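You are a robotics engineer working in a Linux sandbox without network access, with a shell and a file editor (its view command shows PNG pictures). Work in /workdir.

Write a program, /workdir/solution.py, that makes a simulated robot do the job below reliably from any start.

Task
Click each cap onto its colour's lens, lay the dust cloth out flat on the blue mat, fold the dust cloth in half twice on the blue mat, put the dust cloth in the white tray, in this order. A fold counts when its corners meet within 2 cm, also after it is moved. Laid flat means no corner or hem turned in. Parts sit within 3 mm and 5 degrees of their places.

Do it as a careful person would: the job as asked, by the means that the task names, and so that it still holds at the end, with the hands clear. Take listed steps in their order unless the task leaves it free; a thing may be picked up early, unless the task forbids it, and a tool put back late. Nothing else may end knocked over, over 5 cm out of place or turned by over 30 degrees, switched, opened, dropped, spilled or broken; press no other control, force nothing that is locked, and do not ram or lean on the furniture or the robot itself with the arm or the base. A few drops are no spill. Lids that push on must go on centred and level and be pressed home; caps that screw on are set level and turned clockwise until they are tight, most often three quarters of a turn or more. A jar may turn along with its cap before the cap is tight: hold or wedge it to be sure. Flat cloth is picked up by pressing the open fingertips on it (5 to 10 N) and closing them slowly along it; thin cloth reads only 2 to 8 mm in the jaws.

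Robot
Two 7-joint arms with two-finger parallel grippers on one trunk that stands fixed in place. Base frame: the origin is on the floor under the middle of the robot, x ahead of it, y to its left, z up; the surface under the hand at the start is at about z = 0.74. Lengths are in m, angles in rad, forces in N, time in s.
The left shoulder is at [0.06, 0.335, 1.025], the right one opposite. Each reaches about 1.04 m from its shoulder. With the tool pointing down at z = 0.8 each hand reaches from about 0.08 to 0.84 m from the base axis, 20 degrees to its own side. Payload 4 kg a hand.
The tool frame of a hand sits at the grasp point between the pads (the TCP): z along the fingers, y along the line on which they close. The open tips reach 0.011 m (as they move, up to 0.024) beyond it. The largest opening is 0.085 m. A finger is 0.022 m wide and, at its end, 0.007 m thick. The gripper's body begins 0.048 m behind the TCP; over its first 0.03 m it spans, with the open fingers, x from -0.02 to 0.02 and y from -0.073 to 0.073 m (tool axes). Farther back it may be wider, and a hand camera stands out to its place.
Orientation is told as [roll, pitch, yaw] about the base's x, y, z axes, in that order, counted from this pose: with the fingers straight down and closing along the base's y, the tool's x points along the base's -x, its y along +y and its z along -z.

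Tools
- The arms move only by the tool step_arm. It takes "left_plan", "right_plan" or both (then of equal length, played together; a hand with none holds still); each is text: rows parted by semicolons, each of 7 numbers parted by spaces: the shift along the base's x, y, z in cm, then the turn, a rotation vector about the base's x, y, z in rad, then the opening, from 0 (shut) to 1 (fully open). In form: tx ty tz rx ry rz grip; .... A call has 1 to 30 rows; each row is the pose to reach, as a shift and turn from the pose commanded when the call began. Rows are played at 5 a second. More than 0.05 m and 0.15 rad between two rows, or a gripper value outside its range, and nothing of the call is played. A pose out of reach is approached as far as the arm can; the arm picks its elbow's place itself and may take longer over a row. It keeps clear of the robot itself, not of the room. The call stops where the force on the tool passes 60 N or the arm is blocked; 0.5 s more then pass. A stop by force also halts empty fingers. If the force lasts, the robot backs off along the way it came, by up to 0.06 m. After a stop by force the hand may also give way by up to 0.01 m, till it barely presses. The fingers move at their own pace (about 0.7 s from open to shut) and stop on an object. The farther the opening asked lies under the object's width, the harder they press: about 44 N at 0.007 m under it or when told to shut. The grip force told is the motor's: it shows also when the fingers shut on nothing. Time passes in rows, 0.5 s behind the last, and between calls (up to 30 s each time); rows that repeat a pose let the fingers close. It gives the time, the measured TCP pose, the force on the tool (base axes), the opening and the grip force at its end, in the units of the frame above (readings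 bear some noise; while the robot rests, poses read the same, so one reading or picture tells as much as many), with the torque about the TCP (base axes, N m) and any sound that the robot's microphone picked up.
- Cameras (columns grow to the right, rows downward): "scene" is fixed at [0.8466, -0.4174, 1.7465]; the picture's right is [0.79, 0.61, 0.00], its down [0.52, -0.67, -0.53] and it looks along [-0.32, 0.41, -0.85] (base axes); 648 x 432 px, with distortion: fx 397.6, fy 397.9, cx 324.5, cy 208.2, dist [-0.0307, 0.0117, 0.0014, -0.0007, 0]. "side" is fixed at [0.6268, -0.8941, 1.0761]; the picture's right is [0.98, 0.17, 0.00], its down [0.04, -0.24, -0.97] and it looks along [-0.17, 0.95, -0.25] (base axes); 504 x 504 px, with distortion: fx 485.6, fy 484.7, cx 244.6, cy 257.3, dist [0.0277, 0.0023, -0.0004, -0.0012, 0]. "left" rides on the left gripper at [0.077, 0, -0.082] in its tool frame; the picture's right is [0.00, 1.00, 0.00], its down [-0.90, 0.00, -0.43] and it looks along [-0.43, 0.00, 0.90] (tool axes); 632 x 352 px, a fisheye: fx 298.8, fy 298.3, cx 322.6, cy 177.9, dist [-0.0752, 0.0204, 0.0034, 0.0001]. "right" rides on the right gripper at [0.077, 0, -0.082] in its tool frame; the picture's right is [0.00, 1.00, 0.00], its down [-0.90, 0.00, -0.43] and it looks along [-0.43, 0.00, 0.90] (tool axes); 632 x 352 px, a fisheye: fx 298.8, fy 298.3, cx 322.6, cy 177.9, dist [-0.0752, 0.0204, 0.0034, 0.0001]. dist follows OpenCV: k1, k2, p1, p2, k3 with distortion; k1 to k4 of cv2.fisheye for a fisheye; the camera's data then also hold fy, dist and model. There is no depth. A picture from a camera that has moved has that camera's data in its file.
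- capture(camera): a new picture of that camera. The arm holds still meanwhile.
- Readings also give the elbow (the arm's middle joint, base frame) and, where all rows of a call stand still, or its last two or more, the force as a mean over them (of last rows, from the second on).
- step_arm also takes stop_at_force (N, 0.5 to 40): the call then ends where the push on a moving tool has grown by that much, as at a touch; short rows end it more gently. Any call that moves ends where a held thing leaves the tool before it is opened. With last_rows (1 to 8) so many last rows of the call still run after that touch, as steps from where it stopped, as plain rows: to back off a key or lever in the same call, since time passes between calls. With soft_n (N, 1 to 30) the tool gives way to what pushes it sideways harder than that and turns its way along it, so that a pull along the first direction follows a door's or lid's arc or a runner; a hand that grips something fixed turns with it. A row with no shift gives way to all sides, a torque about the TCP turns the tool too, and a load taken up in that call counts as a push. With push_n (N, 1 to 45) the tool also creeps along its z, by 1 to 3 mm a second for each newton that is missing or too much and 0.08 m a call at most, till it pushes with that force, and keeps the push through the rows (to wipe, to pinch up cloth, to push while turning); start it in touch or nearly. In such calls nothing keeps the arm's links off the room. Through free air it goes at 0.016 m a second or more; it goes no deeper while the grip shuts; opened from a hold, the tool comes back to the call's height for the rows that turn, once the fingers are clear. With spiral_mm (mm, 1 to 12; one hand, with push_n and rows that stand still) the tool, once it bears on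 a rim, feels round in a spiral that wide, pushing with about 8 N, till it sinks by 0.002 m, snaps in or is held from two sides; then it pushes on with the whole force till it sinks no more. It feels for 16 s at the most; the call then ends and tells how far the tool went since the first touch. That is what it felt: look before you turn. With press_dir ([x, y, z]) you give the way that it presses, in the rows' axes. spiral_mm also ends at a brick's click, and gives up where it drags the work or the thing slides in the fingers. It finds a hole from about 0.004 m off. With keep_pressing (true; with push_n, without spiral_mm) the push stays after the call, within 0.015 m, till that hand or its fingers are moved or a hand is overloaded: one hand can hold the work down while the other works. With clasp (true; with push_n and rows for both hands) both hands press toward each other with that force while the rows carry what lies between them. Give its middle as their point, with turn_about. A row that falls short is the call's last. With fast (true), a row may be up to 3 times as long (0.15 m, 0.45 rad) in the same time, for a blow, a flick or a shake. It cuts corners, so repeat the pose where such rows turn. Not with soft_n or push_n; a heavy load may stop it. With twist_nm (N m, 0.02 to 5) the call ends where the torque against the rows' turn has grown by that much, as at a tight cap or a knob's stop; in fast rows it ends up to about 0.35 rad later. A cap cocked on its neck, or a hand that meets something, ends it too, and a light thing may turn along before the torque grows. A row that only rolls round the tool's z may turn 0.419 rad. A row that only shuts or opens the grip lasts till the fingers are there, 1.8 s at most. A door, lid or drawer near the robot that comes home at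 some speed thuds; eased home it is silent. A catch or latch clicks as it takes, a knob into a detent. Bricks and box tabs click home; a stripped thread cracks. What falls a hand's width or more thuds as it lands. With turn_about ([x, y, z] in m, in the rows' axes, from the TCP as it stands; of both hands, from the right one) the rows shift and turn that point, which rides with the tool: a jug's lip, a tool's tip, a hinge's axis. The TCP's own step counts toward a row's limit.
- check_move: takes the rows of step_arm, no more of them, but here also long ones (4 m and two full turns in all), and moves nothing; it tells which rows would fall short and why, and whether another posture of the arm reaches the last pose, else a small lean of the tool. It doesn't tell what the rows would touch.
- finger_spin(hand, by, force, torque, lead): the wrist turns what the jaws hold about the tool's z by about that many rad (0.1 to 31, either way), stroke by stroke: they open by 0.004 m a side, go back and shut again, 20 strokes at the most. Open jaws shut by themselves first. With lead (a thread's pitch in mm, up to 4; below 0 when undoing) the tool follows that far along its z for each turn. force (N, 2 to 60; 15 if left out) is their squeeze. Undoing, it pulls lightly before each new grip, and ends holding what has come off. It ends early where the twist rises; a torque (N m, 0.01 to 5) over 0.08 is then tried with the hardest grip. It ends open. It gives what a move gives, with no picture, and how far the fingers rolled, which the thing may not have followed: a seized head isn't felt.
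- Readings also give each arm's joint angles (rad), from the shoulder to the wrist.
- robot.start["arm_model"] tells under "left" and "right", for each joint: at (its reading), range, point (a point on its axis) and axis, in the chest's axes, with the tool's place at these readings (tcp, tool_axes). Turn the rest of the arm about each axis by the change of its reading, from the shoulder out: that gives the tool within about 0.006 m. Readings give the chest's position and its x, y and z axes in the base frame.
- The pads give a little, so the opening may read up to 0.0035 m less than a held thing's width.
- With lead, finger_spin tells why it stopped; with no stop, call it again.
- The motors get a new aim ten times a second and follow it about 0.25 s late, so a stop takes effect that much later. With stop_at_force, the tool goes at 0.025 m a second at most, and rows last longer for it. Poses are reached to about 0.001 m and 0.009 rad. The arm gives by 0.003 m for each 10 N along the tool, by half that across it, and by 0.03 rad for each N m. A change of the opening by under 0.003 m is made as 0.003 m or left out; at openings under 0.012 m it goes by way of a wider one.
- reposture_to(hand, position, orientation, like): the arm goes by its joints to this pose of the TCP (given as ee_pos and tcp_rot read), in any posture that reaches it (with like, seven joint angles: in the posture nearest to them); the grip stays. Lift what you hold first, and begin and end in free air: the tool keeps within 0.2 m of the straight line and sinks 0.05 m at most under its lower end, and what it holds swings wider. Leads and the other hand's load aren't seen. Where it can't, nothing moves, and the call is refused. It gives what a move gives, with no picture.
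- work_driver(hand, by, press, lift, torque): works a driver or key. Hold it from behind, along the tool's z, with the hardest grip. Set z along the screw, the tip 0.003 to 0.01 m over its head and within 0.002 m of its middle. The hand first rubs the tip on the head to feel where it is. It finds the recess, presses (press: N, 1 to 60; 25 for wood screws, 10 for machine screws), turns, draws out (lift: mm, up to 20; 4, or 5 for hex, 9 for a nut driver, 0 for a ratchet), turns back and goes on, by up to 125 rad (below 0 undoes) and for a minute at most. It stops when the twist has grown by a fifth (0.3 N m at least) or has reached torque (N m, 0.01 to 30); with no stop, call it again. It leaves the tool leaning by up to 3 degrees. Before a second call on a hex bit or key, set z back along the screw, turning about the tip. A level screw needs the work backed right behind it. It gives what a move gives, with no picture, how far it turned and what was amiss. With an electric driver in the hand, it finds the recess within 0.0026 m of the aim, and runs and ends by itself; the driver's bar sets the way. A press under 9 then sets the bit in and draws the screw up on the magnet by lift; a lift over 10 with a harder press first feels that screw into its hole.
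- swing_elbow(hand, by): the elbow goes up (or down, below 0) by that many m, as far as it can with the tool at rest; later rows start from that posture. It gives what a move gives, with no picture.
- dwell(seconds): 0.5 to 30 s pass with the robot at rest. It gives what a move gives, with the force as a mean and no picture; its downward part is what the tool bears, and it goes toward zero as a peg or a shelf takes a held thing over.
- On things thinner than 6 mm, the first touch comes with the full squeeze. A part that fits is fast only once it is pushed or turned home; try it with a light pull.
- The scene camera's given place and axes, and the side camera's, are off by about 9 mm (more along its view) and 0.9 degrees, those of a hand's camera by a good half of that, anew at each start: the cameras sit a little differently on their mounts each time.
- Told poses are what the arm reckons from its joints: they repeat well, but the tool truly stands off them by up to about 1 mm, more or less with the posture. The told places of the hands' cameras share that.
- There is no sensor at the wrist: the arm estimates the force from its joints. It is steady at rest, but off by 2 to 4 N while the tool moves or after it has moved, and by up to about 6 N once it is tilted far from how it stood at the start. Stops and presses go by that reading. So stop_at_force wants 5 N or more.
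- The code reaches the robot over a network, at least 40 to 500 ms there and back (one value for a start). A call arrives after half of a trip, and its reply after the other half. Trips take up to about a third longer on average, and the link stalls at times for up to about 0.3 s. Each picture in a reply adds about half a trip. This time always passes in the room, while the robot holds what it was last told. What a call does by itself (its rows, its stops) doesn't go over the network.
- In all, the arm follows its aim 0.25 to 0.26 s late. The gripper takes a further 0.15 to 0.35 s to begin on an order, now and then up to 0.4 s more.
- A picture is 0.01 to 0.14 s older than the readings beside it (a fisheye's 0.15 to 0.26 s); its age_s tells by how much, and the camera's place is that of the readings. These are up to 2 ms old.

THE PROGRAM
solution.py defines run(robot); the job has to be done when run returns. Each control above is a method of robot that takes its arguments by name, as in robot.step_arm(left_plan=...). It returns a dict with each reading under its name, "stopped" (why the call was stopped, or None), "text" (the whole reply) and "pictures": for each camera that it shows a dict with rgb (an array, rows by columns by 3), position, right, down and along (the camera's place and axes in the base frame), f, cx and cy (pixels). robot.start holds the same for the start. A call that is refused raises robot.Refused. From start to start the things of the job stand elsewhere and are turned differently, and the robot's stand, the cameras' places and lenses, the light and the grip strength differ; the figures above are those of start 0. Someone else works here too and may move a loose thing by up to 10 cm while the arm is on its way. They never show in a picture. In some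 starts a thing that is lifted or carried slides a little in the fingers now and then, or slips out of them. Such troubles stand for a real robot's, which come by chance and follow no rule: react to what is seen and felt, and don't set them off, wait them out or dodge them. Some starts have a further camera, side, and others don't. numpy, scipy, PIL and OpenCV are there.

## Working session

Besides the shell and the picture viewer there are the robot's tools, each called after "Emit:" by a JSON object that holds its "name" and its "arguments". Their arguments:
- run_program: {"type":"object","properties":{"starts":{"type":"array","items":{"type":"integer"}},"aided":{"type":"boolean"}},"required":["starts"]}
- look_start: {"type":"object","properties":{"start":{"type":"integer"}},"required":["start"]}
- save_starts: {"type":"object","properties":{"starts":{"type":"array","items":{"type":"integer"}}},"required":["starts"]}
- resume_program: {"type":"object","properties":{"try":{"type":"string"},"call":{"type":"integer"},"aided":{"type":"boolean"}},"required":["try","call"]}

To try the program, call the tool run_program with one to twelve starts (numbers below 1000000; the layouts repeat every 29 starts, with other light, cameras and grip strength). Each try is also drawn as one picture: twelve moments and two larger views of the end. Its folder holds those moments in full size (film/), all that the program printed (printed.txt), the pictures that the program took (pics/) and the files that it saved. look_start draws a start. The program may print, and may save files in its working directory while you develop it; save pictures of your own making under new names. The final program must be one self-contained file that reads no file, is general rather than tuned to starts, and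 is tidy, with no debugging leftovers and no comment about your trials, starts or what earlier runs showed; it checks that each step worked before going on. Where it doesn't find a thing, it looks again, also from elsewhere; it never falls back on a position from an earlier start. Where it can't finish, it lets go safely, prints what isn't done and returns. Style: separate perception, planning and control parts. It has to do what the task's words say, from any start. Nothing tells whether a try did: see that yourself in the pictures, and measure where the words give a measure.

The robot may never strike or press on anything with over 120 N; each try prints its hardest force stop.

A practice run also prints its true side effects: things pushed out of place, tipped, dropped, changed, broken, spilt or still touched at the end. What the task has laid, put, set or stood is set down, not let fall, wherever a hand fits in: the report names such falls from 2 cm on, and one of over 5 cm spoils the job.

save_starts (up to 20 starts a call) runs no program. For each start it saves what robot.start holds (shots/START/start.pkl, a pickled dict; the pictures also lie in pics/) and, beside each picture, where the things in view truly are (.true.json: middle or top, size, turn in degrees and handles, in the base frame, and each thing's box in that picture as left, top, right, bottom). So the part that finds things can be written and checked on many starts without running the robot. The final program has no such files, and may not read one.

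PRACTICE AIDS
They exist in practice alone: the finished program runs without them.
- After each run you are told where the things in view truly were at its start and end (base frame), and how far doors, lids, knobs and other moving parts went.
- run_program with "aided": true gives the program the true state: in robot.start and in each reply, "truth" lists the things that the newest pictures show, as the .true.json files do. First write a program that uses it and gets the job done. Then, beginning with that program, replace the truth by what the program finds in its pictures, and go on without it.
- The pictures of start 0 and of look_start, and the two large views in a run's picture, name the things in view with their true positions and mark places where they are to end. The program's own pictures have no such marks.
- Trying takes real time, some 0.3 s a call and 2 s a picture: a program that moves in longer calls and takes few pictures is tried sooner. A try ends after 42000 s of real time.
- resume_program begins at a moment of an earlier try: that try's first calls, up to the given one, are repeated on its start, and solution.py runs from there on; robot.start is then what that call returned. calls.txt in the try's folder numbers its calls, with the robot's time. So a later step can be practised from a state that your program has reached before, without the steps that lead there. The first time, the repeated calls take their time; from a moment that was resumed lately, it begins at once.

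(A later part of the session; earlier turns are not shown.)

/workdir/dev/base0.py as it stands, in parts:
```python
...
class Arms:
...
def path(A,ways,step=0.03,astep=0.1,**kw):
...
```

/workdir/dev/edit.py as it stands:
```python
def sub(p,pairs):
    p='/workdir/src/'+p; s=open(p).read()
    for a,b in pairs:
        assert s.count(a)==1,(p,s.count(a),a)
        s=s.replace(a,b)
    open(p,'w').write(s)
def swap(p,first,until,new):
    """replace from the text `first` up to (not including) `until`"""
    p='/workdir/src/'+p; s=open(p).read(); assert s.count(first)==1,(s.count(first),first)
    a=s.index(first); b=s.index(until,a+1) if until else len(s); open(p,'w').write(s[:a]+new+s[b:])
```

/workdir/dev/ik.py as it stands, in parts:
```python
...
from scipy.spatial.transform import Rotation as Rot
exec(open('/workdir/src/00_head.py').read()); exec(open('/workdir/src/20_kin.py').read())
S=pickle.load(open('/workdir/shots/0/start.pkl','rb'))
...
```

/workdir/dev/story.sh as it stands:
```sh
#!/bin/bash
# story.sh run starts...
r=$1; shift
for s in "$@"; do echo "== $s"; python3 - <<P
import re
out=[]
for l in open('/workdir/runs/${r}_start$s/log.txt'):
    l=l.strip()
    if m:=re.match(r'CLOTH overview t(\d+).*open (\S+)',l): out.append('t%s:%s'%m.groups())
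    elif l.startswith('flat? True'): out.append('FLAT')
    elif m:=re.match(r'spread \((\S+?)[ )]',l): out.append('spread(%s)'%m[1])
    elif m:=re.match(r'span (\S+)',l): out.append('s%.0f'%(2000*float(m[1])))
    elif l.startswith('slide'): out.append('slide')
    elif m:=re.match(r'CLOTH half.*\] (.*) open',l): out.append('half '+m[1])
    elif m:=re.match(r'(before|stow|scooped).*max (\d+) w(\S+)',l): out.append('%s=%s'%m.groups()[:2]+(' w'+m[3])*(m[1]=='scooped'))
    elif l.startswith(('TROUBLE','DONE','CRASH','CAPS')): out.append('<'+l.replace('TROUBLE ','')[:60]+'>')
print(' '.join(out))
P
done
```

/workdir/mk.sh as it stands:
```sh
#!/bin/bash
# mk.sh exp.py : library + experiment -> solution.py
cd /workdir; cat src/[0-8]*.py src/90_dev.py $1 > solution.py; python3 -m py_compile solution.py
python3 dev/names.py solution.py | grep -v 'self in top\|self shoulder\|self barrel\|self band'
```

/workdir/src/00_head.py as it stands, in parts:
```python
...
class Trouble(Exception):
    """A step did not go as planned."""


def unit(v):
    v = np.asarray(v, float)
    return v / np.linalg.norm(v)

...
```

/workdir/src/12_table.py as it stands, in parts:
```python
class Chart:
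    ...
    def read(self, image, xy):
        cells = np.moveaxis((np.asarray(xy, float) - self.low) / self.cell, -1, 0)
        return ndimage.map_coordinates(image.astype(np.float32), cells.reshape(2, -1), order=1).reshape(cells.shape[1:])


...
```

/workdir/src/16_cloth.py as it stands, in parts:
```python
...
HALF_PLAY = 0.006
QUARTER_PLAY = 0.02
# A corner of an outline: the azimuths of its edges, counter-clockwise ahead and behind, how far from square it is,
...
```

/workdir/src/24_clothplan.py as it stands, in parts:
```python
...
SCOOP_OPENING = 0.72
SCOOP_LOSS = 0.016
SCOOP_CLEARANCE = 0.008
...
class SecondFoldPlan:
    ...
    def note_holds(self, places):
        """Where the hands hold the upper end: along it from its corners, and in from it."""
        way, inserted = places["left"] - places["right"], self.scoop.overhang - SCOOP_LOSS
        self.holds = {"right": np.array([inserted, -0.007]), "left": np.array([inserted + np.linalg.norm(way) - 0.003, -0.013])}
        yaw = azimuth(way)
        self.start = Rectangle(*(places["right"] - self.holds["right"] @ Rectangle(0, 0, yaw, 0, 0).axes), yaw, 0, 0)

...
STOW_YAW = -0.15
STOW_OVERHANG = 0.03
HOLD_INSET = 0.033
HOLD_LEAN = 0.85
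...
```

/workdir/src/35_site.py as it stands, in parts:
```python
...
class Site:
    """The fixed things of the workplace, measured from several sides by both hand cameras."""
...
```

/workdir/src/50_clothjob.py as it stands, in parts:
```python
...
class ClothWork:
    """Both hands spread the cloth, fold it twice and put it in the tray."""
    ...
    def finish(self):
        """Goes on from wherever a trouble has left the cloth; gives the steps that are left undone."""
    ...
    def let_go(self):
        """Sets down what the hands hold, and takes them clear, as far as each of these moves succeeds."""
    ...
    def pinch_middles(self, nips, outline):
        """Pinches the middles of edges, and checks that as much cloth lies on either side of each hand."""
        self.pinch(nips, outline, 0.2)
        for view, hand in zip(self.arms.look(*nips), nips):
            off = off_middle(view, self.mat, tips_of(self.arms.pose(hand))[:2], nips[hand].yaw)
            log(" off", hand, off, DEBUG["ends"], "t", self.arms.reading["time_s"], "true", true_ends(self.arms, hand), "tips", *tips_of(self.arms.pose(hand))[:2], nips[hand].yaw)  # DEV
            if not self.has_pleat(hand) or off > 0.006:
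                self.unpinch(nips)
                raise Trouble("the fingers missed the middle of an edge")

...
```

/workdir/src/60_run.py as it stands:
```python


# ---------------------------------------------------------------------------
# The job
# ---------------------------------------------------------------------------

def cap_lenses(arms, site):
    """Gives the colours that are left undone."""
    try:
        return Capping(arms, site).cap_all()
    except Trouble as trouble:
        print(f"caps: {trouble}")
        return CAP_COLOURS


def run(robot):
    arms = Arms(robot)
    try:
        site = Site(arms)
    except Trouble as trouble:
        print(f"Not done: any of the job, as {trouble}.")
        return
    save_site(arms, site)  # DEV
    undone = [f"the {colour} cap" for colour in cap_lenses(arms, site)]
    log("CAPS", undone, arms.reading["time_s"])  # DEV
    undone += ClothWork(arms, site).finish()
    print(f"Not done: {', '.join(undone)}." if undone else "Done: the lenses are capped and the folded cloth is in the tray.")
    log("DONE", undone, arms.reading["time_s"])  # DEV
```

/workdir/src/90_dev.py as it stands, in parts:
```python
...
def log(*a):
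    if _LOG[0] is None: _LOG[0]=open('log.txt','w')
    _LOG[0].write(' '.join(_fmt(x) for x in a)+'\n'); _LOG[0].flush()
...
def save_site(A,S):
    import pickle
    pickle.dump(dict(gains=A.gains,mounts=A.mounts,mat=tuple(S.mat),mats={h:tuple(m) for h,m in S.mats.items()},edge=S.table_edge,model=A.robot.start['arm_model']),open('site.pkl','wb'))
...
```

```bash
cd /workdir; python3 - <<'Q'
import sys; sys.path.insert(0,'dev')
from edit import *
sub('24_clothplan.py',[('SCOOP_LOSS = 0.016','SCOOP_LOSS = 0.0135'),('[inserted, -0.007]','[inserted, -0.0045]'),('STOW_OVERHANG = 0.03\n','STOW_OVERHANG = 0.031\n')])
sub('50_clothjob.py',[('off > 0.006','off > 0.008')])
sub('16_cloth.py',[('QUARTER_PLAY = 0.02','QUARTER_PLAY = 0.013')])
Q
cat src/40_capjob.py src/22_capplan.py | grep -v '# DEV'
```

```text
# ---------------------------------------------------------------------------
# Control: the caps
# ---------------------------------------------------------------------------

DOWNWARD = [0, 0, -1]


class Capping:
    """The right hand puts each cap on its lens."""

    hand = "right"

    def __init__(self, arms, site):
        self.arms, self.mat = arms, site.mats[self.hand]
        front, side = self.mat.x - self.mat.length / 2, self.mat.y - self.mat.width / 2
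        chart = Chart((front - 0.03, side - 0.4), (front + 0.44, side + 0.03), 0.002)
        views = site.views[self.hand][1:]
        self.lenses = find_lenses(views, chart, self.mat)
        if len(self.lenses) < len(CAP_COLOURS):
            site.visit({self.hand: search_poses(self.mat, (front + 0.1, side - 0.05))[:3]})
            self.lenses = {**find_lenses(site.views[self.hand][-3:], chart, self.mat), **self.lenses}
        if not self.lenses:
            raise Trouble("the lenses are not in sight")
        lenses = list(self.lenses.values())
        self.caps = {colour: cap for colour in CAP_COLOURS if (cap := agreed_cap(views, colour, lenses))}
        self.obstacles = Obstacles(chart, clutter(views, chart) & (chart.xy[..., 0] > front), lenses, self.caps.values())
        self.carry_z = max(lens.top for lens in lenses) + 0.018
        # The middle of the held cap's underside, in the tool frame.
        self.offset = None
        self.failed_yaws = {colour: [] for colour in CAP_COLOURS}

    def cap_all(self):
        """Gives the colours that are left undone."""
        return [colour for colour in CAP_COLOURS if colour not in self.lenses or not self.cap(colour)]

    def cap(self, colour):
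        for _ in range(8):
            try:
                self.pick(colour)
                self.put_on(colour)
                return True
            except Trouble as trouble:
                print(f"{colour} cap: {trouble}")
                with suppress(Trouble):
                    self.let_go(colour)
        return False

    def let_go(self, colour):
        if self.arms.holds(self.hand):
            self.put_back(colour)
        self.rise()

    def move(self, pose, **options):
        return self.arms.follow([{self.hand: pose}], **options)

    def set_grip(self, grip):
        self.move(self.arms.pose(self.hand)._replace(grip=grip))

    def look(self):
        return self.arms.look(self.hand)[0]

    def rise(self):
        now = self.arms.pose(self.hand)
        self.move(now._replace(p=point(now.p, max(now.p[2], self.carry_z + TIP_AHEAD + 0.003))))

    def yaw_for(self, colour, pose_at, failed=()):
        others = [cap for name, cap in self.caps.items() if name != colour]
        return best_yaw(self.hand, pose_at, lambda *shape: self.obstacles.clearance(*shape, others),
                        self.arms.winding(self.hand), failed)

    def search(self, colour):
        """Looks from above, and from several places, for a cap that is not where it was."""
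        self.rise()
        near = self.caps.pop(colour).xy if colour in self.caps else self.lenses[colour].xy
        poses = search_poses(self.mat, near)
        poses[:2] = sorted(poses[:2], key=lambda pose: abs(winding(self.hand, pose) - self.arms.winding(self.hand)))
        for pose in poses:
            self.arms.travel({self.hand: pose})
            view = self.look()
            self.caps.update({name: found[0] for name in [*self.caps, colour]
                              if (found := find_caps(view, name, self.lenses.values()))})
            if colour in self.caps:
                return
        raise Trouble("it is not in sight")

    def pick(self, colour):
        if colour not in self.caps:
            self.search(colour)
        cap = self.caps[colour]
        grip, middle = cap_grip(cap), point(cap.xy, TABLE_Z)
        yaw = self.yaw_for(colour, lambda yaw: cap_pose(middle, yaw, grip), self.failed_yaws[colour])
        self.arms.travel({self.hand: cap_pose(point(cap.xy, self.carry_z), yaw, grip)})
        if not self.grasp(colour, middle, yaw):
            self.search(colour)
            if np.linalg.norm(self.caps[colour].xy - cap.xy) < 0.005:
                self.failed_yaws[colour].append(yaw)
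            raise Trouble("it was not between the fingers")
        self.rise()

    def grasp(self, colour, middle, yaw):
        """Lowers the open fingers round a cap and shuts them if it is still there; tells whether they have it."""
        cap = self.caps[colour]
        down = cap_pose(middle, yaw, 2 * cap.radius / FULL_OPENING)._replace(grip=cap_grip(cap))
        self.move(down._replace(p=down.p + 0.025 * UP))
        self.move(down, stop_at_force=8)
        middle = middle + max(0, self.arms.pose(self.hand).p[2] - down.p[2] - 0.001) * UP
        there = cap_near(self.look(), colour, middle, cap.radius)
        if there is None or np.linalg.norm(there - middle) > 0.005:
            return False
        self.clasp(middle)
        there = cap_near(self.look(), colour, middle, cap.radius)
        if there is None or abs(self.arms.width(self.hand) - 2 * cap.radius) > 0.004:
            self.set_grip(down.grip)
            return False
        self.note_offset(there)
        return True

    def note_offset(self, middle):
        pose = self.arms.pose(self.hand)
        self.offset = (middle - pose.p) @ pose.R

    def clasp(self, middle):
        self.note_offset(middle)
        self.set_grip(0)

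    def held_at(self, middle, R):
        return Pose(middle - R @ self.offset, R, 0)

    def put_on(self, colour):
        """Carries the held cap to its lens and clicks it on."""
        lens, cap = self.lenses[colour], self.caps[colour]
        grip = cap_grip(cap)
        R = tool(self.yaw_for(colour, lambda yaw: cap_pose(point(lens.xy, lens.top + 0.015), yaw, grip)), CAP_TILT)
        above = point(lens.xy, self.carry_z)
        self.arms.travel({self.hand: self.held_at(above, R)})
        there = cap_near(self.look(), colour, above, cap.radius)
        if self.arms.width(self.hand) < cap.radius:
            self.set_grip(grip)
            self.search(colour)
            raise Trouble("it left the fingers on the way")
        if there is None or np.linalg.norm(there - above) > 0.0035:
            raise Trouble("it has slid in the fingers")
        snaps = self.arms.snaps
        if not self.seat(lens, R):
            raise Trouble("it did not find its seat")
        self.set_grip(grip)
        self.rise()
        if self.arms.snaps == snaps:
            self.press_home(colour)
        seat = cap_seat(self.look(), colour, lens)
        if seat == "home" or seat == "proud" and self.arms.snaps > snaps:
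            del self.caps[colour]
        elif seat == "proud":
            self.take_off(colour)
            raise Trouble("it sat askew")
        else:
            self.search(colour)
            raise Trouble("it is not on its lens")

    def seat(self, lens, R):
        """Feels for the barrel with the held cap; tells whether the cap has sunk over it."""
        for _ in range(2):
            self.move(self.held_at(point(lens.xy, lens.top + 0.003), R))
            self.arms.play({self.hand: [self.arms.pose(self.hand)] * 12}, push_n=14, press_dir=DOWNWARD, spiral_mm=5)
            depth = lens.top - (self.arms.pose(self.hand).p + R @ self.offset)[2]
            if depth > 0.005:
                return True
        return False

    def put_back(self, colour):
        """Sets the held cap down where it was first taken from, which levels it again."""
        self.rise()
        middle, grip = point(self.caps[colour].xy, TABLE_Z), cap_grip(self.caps[colour])
        R = tool(self.yaw_for(colour, lambda yaw: cap_pose(middle, yaw, grip)), CAP_TILT)
        self.arms.travel({self.hand: self.held_at(point(middle, self.carry_z), R)})
        self.move(self.held_at(middle + 0.025 * UP, R))
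        self.move(self.held_at(middle - 0.004 * UP, R), stop_at_force=8)
        self.set_grip(grip)
        self.search(colour)

    def take_off(self, colour):
        """Lifts a cap that sits askew off its lens and sets it down."""
        lens, grip = self.lenses[colour], cap_grip(self.caps[colour])
        middle = point(lens.xy, lens.shoulder + 0.004)
        pose = cap_pose(middle, self.yaw_for(colour, lambda yaw: cap_pose(middle + 0.025 * UP, yaw, grip)), grip)
        self.arms.travel({self.hand: pose._replace(p=pose.p + 0.04 * UP)})
        self.move(pose, stop_at_force=8)
        self.clasp(middle)
        self.put_back(colour)

    def press_home(self, colour):
        """Presses on a cap with the shut fingertips, harder each time, till it snaps."""
        lens, snaps = self.lenses[colour], self.arms.snaps
        top = point(lens.xy, lens.shoulder + CAP_HEIGHT + 0.002)
        yaw = self.yaw_for(colour, lambda yaw: pressing_pose(top + 0.015 * UP, yaw))
        self.set_grip(0)
        self.arms.travel({self.hand: pressing_pose(top + 0.015 * UP, yaw)})
        self.move(pressing_pose(top - 0.01 * UP, yaw), stop_at_force=8)
        self.arms.play({self.hand: [self.arms.pose(self.hand)] * 10}, push_n=45, press_dir=DOWNWARD, keep_pressing=True)
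        if self.arms.snaps == snaps:
            now = self.arms.pose(self.hand)
            with suppress(Trouble):
                self.move(now._replace(p=now.p - 0.0035 * UP), step=0.001)
        self.move(pressing_pose(top + 0.02 * UP, yaw))
        self.move(cap_pose(top + 0.025 * UP, yaw, 1))


# ---------------------------------------------------------------------------
# Planning: how to hold a cap
# ---------------------------------------------------------------------------

CAP_TILT = 0.25
CAP_PLAY = 0.007
# Balls (x, y, z, radius) in the tool frame along the camera's view of what lies between the fingers.
SIGHT_BALLS = np.array([[0.023, 0, -0.016, 0.012], [0.035, 0, -0.03, 0.01], [0.046, 0, -0.044, 0.008]])


class Obstacles:
    """What stands on the table besides the caps: low clutter, the lenses, and tall things behind them."""

    def __init__(self, chart, cluttered, lenses, caps):
        self.chart, self.lenses = chart, lenses
        for cap in caps:
            cluttered = cluttered & (np.linalg.norm(chart.xy - cap.xy, axis=2) > cap.radius + 0.005)
        behind = chart.xy[..., 0] > max(lens.x for lens in lenses) + 0.065
        self.to_low = ndimage.distance_transform_edt(~cluttered) * chart.cell
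        self.to_tall = ndimage.distance_transform_edt(~(cluttered & behind)) * chart.cell

    def clearance(self, middles, radii, caps):
        """The least clearance of some balls from these things and some caps."""
        xy = middles[:, :2]
        charted = np.clip(xy, self.chart.xy[0, 0], self.chart.xy[-1, -1])
        sides = [(self.chart.read(self.to_low, charted), TABLE_Z + 0.035),
                 (self.chart.read(self.to_tall, charted), TABLE_Z + 0.26)]
        sides += [(np.linalg.norm(xy - lens.xy, axis=1) - lens.band, lens.top + 0.004) for lens in self.lenses]
        sides += [(np.linalg.norm(xy - cap.xy, axis=1) - cap.radius, TABLE_Z + 0.02) for cap in caps]
        return min((np.hypot(side.clip(0), (middles[:, 2] - top).clip(0)) - radii).min() for side, top in sides)


def finger_balls(grip):
    """Balls (x, y, z, radius) in the tool frame round the fingers at an opening."""
    half = grip * FULL_OPENING / 2
    pads = [[x, half + 0.004, z, 0.005] for x in (-0.007, 0, 0.007) for z in (0.017, 0.005)]
    one = np.array(pads + [[0, half + 0.008, -0.01, 0.012], [0, half + 0.014, -0.03, 0.016]])
    return np.vstack([one, one * [1, -1, 1, 1]])


def cap_pose(middle, yaw, grip):
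    """The pose in which the fingers hold a cap whose underside is at this point."""
    R = tool(yaw, CAP_TILT)
    lowest = FINGER_HALF_WIDTH * np.sin(CAP_TILT) + 0.001
    return Pose(middle + lowest * UP - tip_ahead(grip) * R[:, 2], R, grip)


def cap_grip(cap):
    return 2 * (cap.radius + CAP_PLAY) / FULL_OPENING


def pressing_pose(top, yaw):
    """The pose with the shut fingertips flat on a point."""
    return Pose(top + TIP_AHEAD * UP, tool(yaw), 0)


def best_yaw(hand, pose_at, clearance, wound, failed=()):
    """The yaw whose pose is clear, in reach and in sight, unlike those that failed, and rolls the wrist little from a winding."""
    def merit(yaw):
        pose = pose_at(yaw)
        roll = winding(hand, pose)
        reach = WRIST_REACH - wrist_distance(hand, point(pose.p, TABLE_Z + 0.1), pose.R)
        room, sight = (clearance(pose.p + shape[:, :3] @ pose.R.T, shape[:, 3])
                       for shape in (np.vstack([finger_balls(pose.grip), HAND_BALLS[3:]]), SIGHT_BALLS))
        repeats = sum(abs(wrap(yaw - other)) < 0.7 for other in failed)
        return (min(room, 0.008) + 0.4 * min(sight, 0.002) - 0.004 * repeats + 5 * min(reach, 0)
                + 0.05 * min(abs(wrap(roll)) - 0.45, 0) - 0.0006 * abs(roll - wound))

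    yaw = max(np.arange(-np.pi, np.pi, 0.1), key=merit)
    return yaw
```

```bash
cd /workdir; python3 - <<'Q'
import sys; sys.path.insert(0,'dev')
from edit import *
sub('00_head.py',[('''    """A step did not go as planned."""
''','''    """A step did not go as planned."""


# A picture that shows too little ends a step as well, by leaving a measurement without data.
SETBACKS = (Trouble, ValueError, IndexError)
''')])
sub('40_capjob.py',[('except Trouble as trouble:','except SETBACKS as trouble:'),('''                with suppress(Trouble):
                    self.let_go(colour)''','''                with suppress(*SETBACKS):
                    self.let_go(colour)''')])
sub('50_clothjob.py',[('except Trouble as trouble:','except SETBACKS as trouble:')])
s=open('src/60_run.py').read().replace('except Trouble as','except SETBACKS as'); open('src/60_run.py','w').write(s)
Q
cat > exp/a5.py <<'Q'
CLOTH_TRIES=6
def run(robot):
    try:
        A=Arms(robot); S=Site(A); save_site(A,S); W=ClothWork(A,S)
        name='halved'
        real=getattr(W,name)
        def once(*a):
            setattr(W,name,real); real(*a); W.folds=1
            raise Trouble('forced '+name)
        setattr(W,name,once)
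        log('DONE',W.finish())
    except Exception as e:
        import traceback; log('CRASH',traceback.format_exc()[-600:])
Q
./mk.sh exp/a5.py
```

```text
(no output)
```

Emit:
{"name": "run_program", "arguments": {"starts": [310,311,312,313,314,315], "aided": true}}

```text
start 310: the program ran to its end; ended at 1103 s after 534 calls; force stops 0; side effects: none; picture: runs/178_start310/film.png
truly, at the start (base frame, m): purple lens cap middle [0.679, -0.394, 0.746], turned -60.0 degrees; red lens cap middle [0.584, -0.353, 0.746], turned -91.0 degrees; yellow lens cap middle [0.474, -0.479, 0.746], turned 30.0 degrees; green lens cap middle [0.746, -0.381, 0.746], turned 132.0 degrees; blue lens cap middle [0.493, -0.363, 0.746], turned -162.0 degrees; dust cloth middle [0.616, 0.021, 0.751], its own corners [[0.486, -0.178, 0.743], [0.635, -0.114, 0.743], [0.755, 0.211, 0.76], [0.618, 0.148, 0.743]], 39% lying open; blue mat top [0.675, 0.04, 0.742], turned -90.0 degrees; white tray top [0.613, 0.445, 0.744], turned -89.0 degrees; chamber cover middle [0.58, -0.52, 0.757], turned -90.0 degrees
truly, at the end (base frame, m): purple lens cap middle [0.679, -0.394, 0.746], turned -60.0 degrees; red lens cap middle [0.584, -0.353, 0.746], turned -91.0 degrees; yellow lens cap middle [0.474, -0.479, 0.746], turned 30.0 degrees; green lens cap middle [0.746, -0.381, 0.746], turned 132.0 degrees; blue lens cap middle [0.493, -0.363, 0.746], turned -162.0 degrees; dust cloth middle [0.694, 0.07, 0.756], its own corners [[0.749, 0.202, 0.761], [0.702, 0.05, 0.805], [0.519, -0.046, 0.743], [0.745, -0.003, 0.759]], 36% lying open; blue mat top [0.675, 0.04, 0.742], turned -90.0 degrees; white tray top [0.613, 0.445, 0.744], turned -89.0 degrees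; white tray middle [0.613, 0.445, 0.755], turned -89.0 degrees; microscope leaflet middle [0.901, -0.44, 0.873], turned 90.0 degrees; scrap tray middle [0.72, -0.52, 0.751], turned -90.0 degrees; chamber cover middle [0.58, -0.52, 0.757], turned -90.0 degrees; red patch plug middle [1.137, 0.063, 0.746], turned 90.0 degrees; white patch plug middle [1.137, 0.025, 0.746], turned 90.0 degrees; eyepiece cover middle [1.075, -0.38, 0.746], turned 90.0 degrees; yellow patch plug middle [1.137, -0.093, 0.746], turned 90.0 degrees
cloth: forced halved
cloth: the first fold is askew
cloth: it has left the fingers
cloth: a corner is not where it was
cloth: it does not lie flat
cloth: the hands would meet

start 311: the program ran to its end; ended at 451 s after 240 calls; force stops 0; side effects: none; picture: runs/178_start311/film.png
truly, at the start (base frame, m): purple lens cap middle [0.69, -0.371, 0.746], turned 178.0 degrees; red lens cap middle [0.614, -0.418, 0.746], turned 17.0 degrees; yellow lens cap middle [0.455, -0.388, 0.746], turned -31.0 degrees; green lens cap middle [0.677, -0.439, 0.746], turned -78.0 degrees; blue lens cap middle [0.513, -0.452, 0.746], turned -177.0 degrees; dust cloth middle [0.7, -0.01, 0.751], its own corners [[0.552, -0.195, 0.743], [0.706, -0.146, 0.743], [0.856, 0.166, 0.761], [0.714, 0.117, 0.743]], 39% lying open; blue mat top [0.675, -0.01, 0.742], turned -90.0 degrees; white tray top [0.629, 0.379, 0.744], turned -88.0 degrees; chamber cover middle [0.58, -0.57, 0.757], turned -90.0 degrees
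truly, at the end (base frame, m): purple lens cap middle [0.69, -0.371, 0.746], turned 178.0 degrees; red lens cap middle [0.614, -0.418, 0.746], turned 17.0 degrees; yellow lens cap middle [0.455, -0.388, 0.746], turned -31.0 degrees; green lens cap middle [0.677, -0.439, 0.746], turned -78.0 degrees; blue lens cap middle [0.513, -0.452, 0.746], turned -177.0 degrees; dust cloth middle [0.625, 0.371, 0.752], its own corners [[0.532, 0.433, 0.747], [0.526, 0.425, 0.75], [0.523, 0.439, 0.747], [0.528, 0.424, 0.747]], 27% lying open; blue mat top [0.675, -0.01, 0.742], turned -90.0 degrees; white tray top [0.629, 0.379, 0.744], turned -88.0 degrees; white tray middle [0.629, 0.379, 0.755], turned -88.0 degrees; chamber cover middle [0.58, -0.57, 0.757], turned -90.0 degrees; scrap tray middle [0.72, -0.57, 0.751], turned -90.0 degrees
cloth: forced halved
cloth: a corner is not where it was

start 312: the program ran to its end; ended at 420 s after 219 calls; force stops 0; side effects: none; picture: runs/178_start312/film.png
truly, at the start (base frame, m): purple lens cap middle [0.686, -0.349, 0.746], turned -92.0 degrees; red lens cap middle [0.636, -0.276, 0.746], turned 179.0 degrees; yellow lens cap middle [0.502, -0.295, 0.746], turned 2.0 degrees; green lens cap middle [0.758, -0.297, 0.746], turned -171.0 degrees; blue lens cap middle [0.577, -0.314, 0.746], turned 171.0 degrees; dust cloth middle [0.655, 0.071, 0.751], its own corners [[0.531, -0.133, 0.743], [0.678, -0.063, 0.743], [0.788, 0.265, 0.762], [0.653, 0.198, 0.743]], 39% lying open; blue mat top [0.675, 0.09, 0.742], turned -90.0 degrees; white tray top [0.582, 0.48, 0.744], turned -90.0 degrees; chamber cover middle [0.58, -0.47, 0.757], turned -90.0 degrees; white tray middle [0.582, 0.48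, 0.755], turned -90.0 degrees; scrap tray middle [0.72, -0.47, 0.751], turned -90.0 degrees
truly, at the end (base frame, m): purple lens cap middle [0.686, -0.349, 0.746], turned -92.0 degrees; red lens cap middle [0.636, -0.276, 0.746], turned 179.0 degrees; yellow lens cap middle [0.502, -0.295, 0.746], turned 2.0 degrees; green lens cap middle [0.758, -0.297, 0.746], turned -171.0 degrees; blue lens cap middle [0.577, -0.314, 0.746], turned 171.0 degrees; dust cloth middle [0.576, 0.477, 0.75], its own corners [[0.471, 0.535, 0.745], [0.477, 0.521, 0.756], [0.471, 0.539, 0.748], [0.479, 0.53, 0.747]], 27% lying open; blue mat top [0.675, 0.09, 0.742], turned -90.0 degrees; white tray top [0.582, 0.48, 0.744], turned -90.0 degrees; chamber cover middle [0.58, -0.47, 0.757], turned -90.0 degrees; white tray middle [0.582, 0.48, 0.755], turned -90.0 degrees; scrap tray middle [0.72, -0.47, 0.751], turned -90.0 degrees
cloth: the first fold is askew

start 313: the program ran to its end; ended at 636 s after 330 calls; force stops 0; side effects: none; picture: runs/178_start313/film.png
truly, at the start (base frame, m): purple lens cap middle [0.77, -0.499, 0.746], turned 80.0 degrees; red lens cap middle [0.753, -0.433, 0.746], turned 13.0 degrees; yellow lens cap middle [0.481, -0.471, 0.746], turned -97.0 degrees; green lens cap middle [0.671, -0.453, 0.746], turned 61.0 degrees; blue lens cap middle [0.569, -0.453, 0.746], turned -61.0 degrees; dust cloth middle [0.667, -0.033, 0.751], its own corners [[0.587, -0.256, 0.743], [0.718, -0.159, 0.743], [0.754, 0.185, 0.762], [0.638, 0.092, 0.743]], 38% lying open; blue mat top [0.675, -0.06, 0.742], turned -90.0 degrees; white tray top [0.698, 0.343, 0.744], turned -88.0 degrees; chamber cover middle [0.58, -0.62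, 0.757], turned -90.0 degrees
truly, at the end (base frame, m): purple lens cap middle [0.77, -0.499, 0.746], turned 80.0 degrees; red lens cap middle [0.753, -0.433, 0.746], turned 13.0 degrees; yellow lens cap middle [0.481, -0.471, 0.746], turned -97.0 degrees; green lens cap middle [0.671, -0.453, 0.746], turned 61.0 degrees; blue lens cap middle [0.569, -0.453, 0.746], turned -61.0 degrees; dust cloth middle [0.69, 0.341, 0.748], its own corners [[0.582, 0.403, 0.745], [0.589, 0.402, 0.748], [0.59, 0.394, 0.751], [0.594, 0.401, 0.745]], 27% lying open; blue mat top [0.675, -0.06, 0.742], turned -90.0 degrees; white tray top [0.698, 0.343, 0.744], turned -88.0 degrees; white tray middle [0.698, 0.343, 0.755], turned -88.0 degrees; chamber cover middle [0.58, -0.62, 0.757], turned -90.0 degrees; scrap tray middle [0.72, -0.62, 0.751], turned -90.0 degrees
cloth: forced halved
cloth: the first fold is askew
cloth: a corner is not where it was
cloth: the fingers missed the middle of an edge

start 314: the program ran to its end; ended at 361 s after 198 calls; force stops 0; side effects: none; picture: runs/178_start314/film.png
truly, at the start (base frame, m): purple lens cap middle [0.737, -0.281, 0.746], turned 178.0 degrees; red lens cap middle [0.675, -0.32, 0.746], turned 43.0 degrees; yellow lens cap middle [0.489, -0.391, 0.746], turned 9.0 degrees; green lens cap middle [0.75, -0.342, 0.746], turned 60.0 degrees; blue lens cap middle [0.565, -0.327, 0.746], turned 80.0 degrees; dust cloth middle [0.715, 0.074, 0.751], its own corners [[0.553, -0.098, 0.743], [0.712, -0.061, 0.743], [0.885, 0.237, 0.761], [0.74, 0.2, 0.743]], 39% lying open; blue mat top [0.675, 0.09, 0.742], turned -90.0 degrees; white tray top [0.649, 0.489, 0.744], turned -89.0 degrees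; chamber cover middle [0.58, -0.47, 0.757], turned -90.0 degrees; scrap tray middle [0.72, -0.47, 0.751], turned -90.0 degrees; microscope leaflet middle [0.901, -0.39, 0.873], turned 90.0 degrees
truly, at the end (base frame, m): purple lens cap middle [0.737, -0.281, 0.746], turned 178.0 degrees; red lens cap middle [0.675, -0.32, 0.746], turned 43.0 degrees; yellow lens cap middle [0.489, -0.391, 0.746], turned 9.0 degrees; green lens cap middle [0.75, -0.342, 0.746], turned 60.0 degrees; blue lens cap middle [0.565, -0.327, 0.746], turned 80.0 degrees; dust cloth middle [0.643, 0.486, 0.75], its own corners [[0.54, 0.54, 0.745], [0.543, 0.54, 0.76], [0.537, 0.546, 0.749], [0.543, 0.539, 0.747]], 27% lying open; blue mat top [0.675, 0.09, 0.742], turned -90.0 degrees; white tray top [0.649, 0.489, 0.744], turned -89.0 degrees; chamber cover middle [0.58, -0.47, 0.757], turned -90.0 degrees; white tray middle [0.649, 0.489, 0.755], turned -89.0 degrees; scrap tray middle [0.72, -0.47, 0.751], turned -90.0 degrees
cloth: forced halved

start 315: the program ran to its end; ended at 450 s after 241 calls; force stops 0; side effects: none; picture: runs/178_start315/film.png
truly, at the start (base frame, m): purple lens cap middle [0.623, -0.453, 0.746], turned 176.0 degrees; red lens cap middle [0.569, -0.445, 0.746], turned 24.0 degrees; yellow lens cap middle [0.502, -0.459, 0.746], turned -93.0 degrees; green lens cap middle [0.691, -0.459, 0.746], turned -123.0 degrees; blue lens cap middle [0.493, -0.573, 0.746], turned -101.0 degrees; dust cloth middle [0.714, -0.074, 0.751], its own corners [[0.606, -0.287, 0.743], [0.75, -0.205, 0.743], [0.829, 0.131, 0.761], [0.701, 0.053, 0.743]], 39% lying open; blue mat top [0.675, -0.06, 0.742], turned -90.0 degrees;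 white tray top [0.684, 0.352, 0.744], turned -89.0 degrees; chamber cover middle [0.58, -0.62, 0.757], turned -90.0 degrees; scrap tray middle [0.72, -0.62, 0.751], turned -90.0 degrees
truly, at the end (base frame, m): purple lens cap middle [0.623, -0.453, 0.746], turned 176.0 degrees; red lens cap middle [0.569, -0.445, 0.746], turned 24.0 degrees; yellow lens cap middle [0.502, -0.459, 0.746], turned -93.0 degrees; green lens cap middle [0.691, -0.459, 0.746], turned -123.0 degrees; blue lens cap middle [0.493, -0.573, 0.746], turned -101.0 degrees; dust cloth middle [0.708, 0.019, 0.754], its own corners [[0.607, -0.12, 0.754], [0.678, 0.082, 0.743], [0.645, 0.003, 0.753], [0.628, -0.067, 0.743]], 24% lying open; blue mat top [0.675, -0.06, 0.742], turned -90.0 degrees; white tray top [0.684, 0.352, 0.744], turned -89.0 degrees; chamber cover middle [0.58, -0.62, 0.757], turned -90.0 degrees; white tray middle [0.684, 0.352, 0.755], turned -89.0 degrees; scrap tray middle [0.72, -0.62, 0.751], turned -90.0 degrees; orange patch plug middle [1.137, 0.119, 0.746], turned 90.0 degrees; green patch plug middle [1.137, 0.081, 0.746], turned 90.0 degrees; orange patch plug middle [1.137, 0.159, 0.746], turned 90.0 degrees; green patch plug middle [1.137, 0.041, 0.746], turned 90.0 degrees; black patch plug middle [1.137, 0.197, 0.746], turned 90.0 degrees
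cloth: the first fold is askew
cloth: the fingers closed on nothing
cloth: a corner is not where it was
cloth: a corner is not where it was
cloth: a corner is not where it was
cloth: a corner is not where it was
```

```bash
cd /workdir; dev/story.sh 178 310 311 312 313 314 315 | tr '\n' ' ' | sed 's/== /\n/g'; echo; grep -h STEP runs/178_*/log.txt | cut -c1-200 | head
```

```text
310 t28:0.39 spread(2.47) s260 t87:0.99 slide t102:1.00 FLAT half 21:12 30:3 <forced halved> t158:0.52 t187:0.74 spread(2.05f) s265 t247:0.98 slide t266:1.00 FLAT half 21:58 30:30 <the first fold is askew> t324:0.53 t349:0.23 spread(3.15f) s267 <it has left the fingers> t508:0.32 t543:0.35 spread(3.75f) <a corner is not where it was> t609:0.36 t640:0.35 t675:0.46 t710:0.36 t741:0.32 spread(3.39f) s266 t805:0.29 spread(1.92f) s266 t864:0.29 spread(2.26) s267 t923:0.61 t954:0.36 t987:0.36 <it does not lie flat> t1028:0.34 spread(3.07f) s209 <the hands would meet> <DONE (folding the cloth putting the cloth in the tray)> 
311 t32:0.39 spread(2.59) s260 t91:0.99 slide t106:1.00 FLAT half 21:5 30:2 <forced halved> t156:0.53 t184:0.75 spread(1.96f) s265 t243:0.99 slide t259:1.00 slide t274:1.00 spread(2.04) <a corner is not where it was> t310:1.00 slide t325:1.00 FLAT half 21:13 30:11 t397:0.28 stow=17 before=17 scooped=19 w4.4 stow=16 <DONE ()> 
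312 t25:0.39 spread(2.54) s261 t86:1.00 slide t101:1.00 FLAT half 21:23 30:15 <the first fold is askew> t154:0.54 t177:0.72 spread(1.81f) s265 t253:0.97 slide t269:1.00 slide t285:1.00 FLAT half 21:16 30:11 t361:0.27 stow=20 before=20 scooped=22 w4.4 stow=21 <DONE ()> 
313 t25:0.38 spread(2.49) s261 t83:0.98 slide t97:1.00 FLAT half 21:10 30:3 <forced halved> t150:0.53 t175:0.72 spread(1.84f) s266 t231:0.98 slide t247:1.00 FLAT half 21:33 30:26 <the first fold is askew> t300:0.54 t328:0.74 spread(2.19f) <a corner is not where it was> t378:0.73 spread(2.79f) s260 t436:0.95 slide t452:1.00 FLAT <the fingers missed the middle of an edge> t492:0.92 slide t506:1.00 FLAT half 21:20 30:9 t578:0.26 stow=11 before=11 scooped=14 w4.3 stow=13 <DONE ()> 
314 t23:0.39 spread(2.52) s266 t78:1.00 slide t92:1.00 FLAT half 21:2 30:2 <forced halved> t143:0.53 t165:0.72 spread(1.84f) s265 t222:0.98 slide t236:1.00 FLAT half 21:16 30:6 t308:0.27 stow=16 before=16 scooped=13 w4.9 stow=15 <DONE ()> 
315 t24:0.39 spread(2.73) s261 t94:1.00 slide t109:1.00 FLAT half 21:28 30:14 <the first fold is askew> t160:0.53 <the fingers closed on nothing> t188:0.53 t218:0.42 t247:0.24 spread(3.57) <a corner is not where it was> t300:0.23 t332:0.24 spread(3.34f) <a corner is not where it was> t379:0.24 spread(3.14f) <a corner is not where it was> t416:0.24 spread(3.04f) <a corner is not where it was> <DONE (folding the cloth putting the cloth in the tray)> 
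  STEP t=1089.4 stopped in row 2 (right hand): the force on the tool changed by as much as was asked; the commanded pose now l  l [0.5356, -0.0112, 0.8395] F[0.7, -3.3, 0.4] w0.0024 | r [0.7175, -0.14
  STEP t=360.6  (GAP 0.008) l [0.5247, 0.1065, 1.0208] F[-0.4, 0.4, 0.9] w0.0852
```

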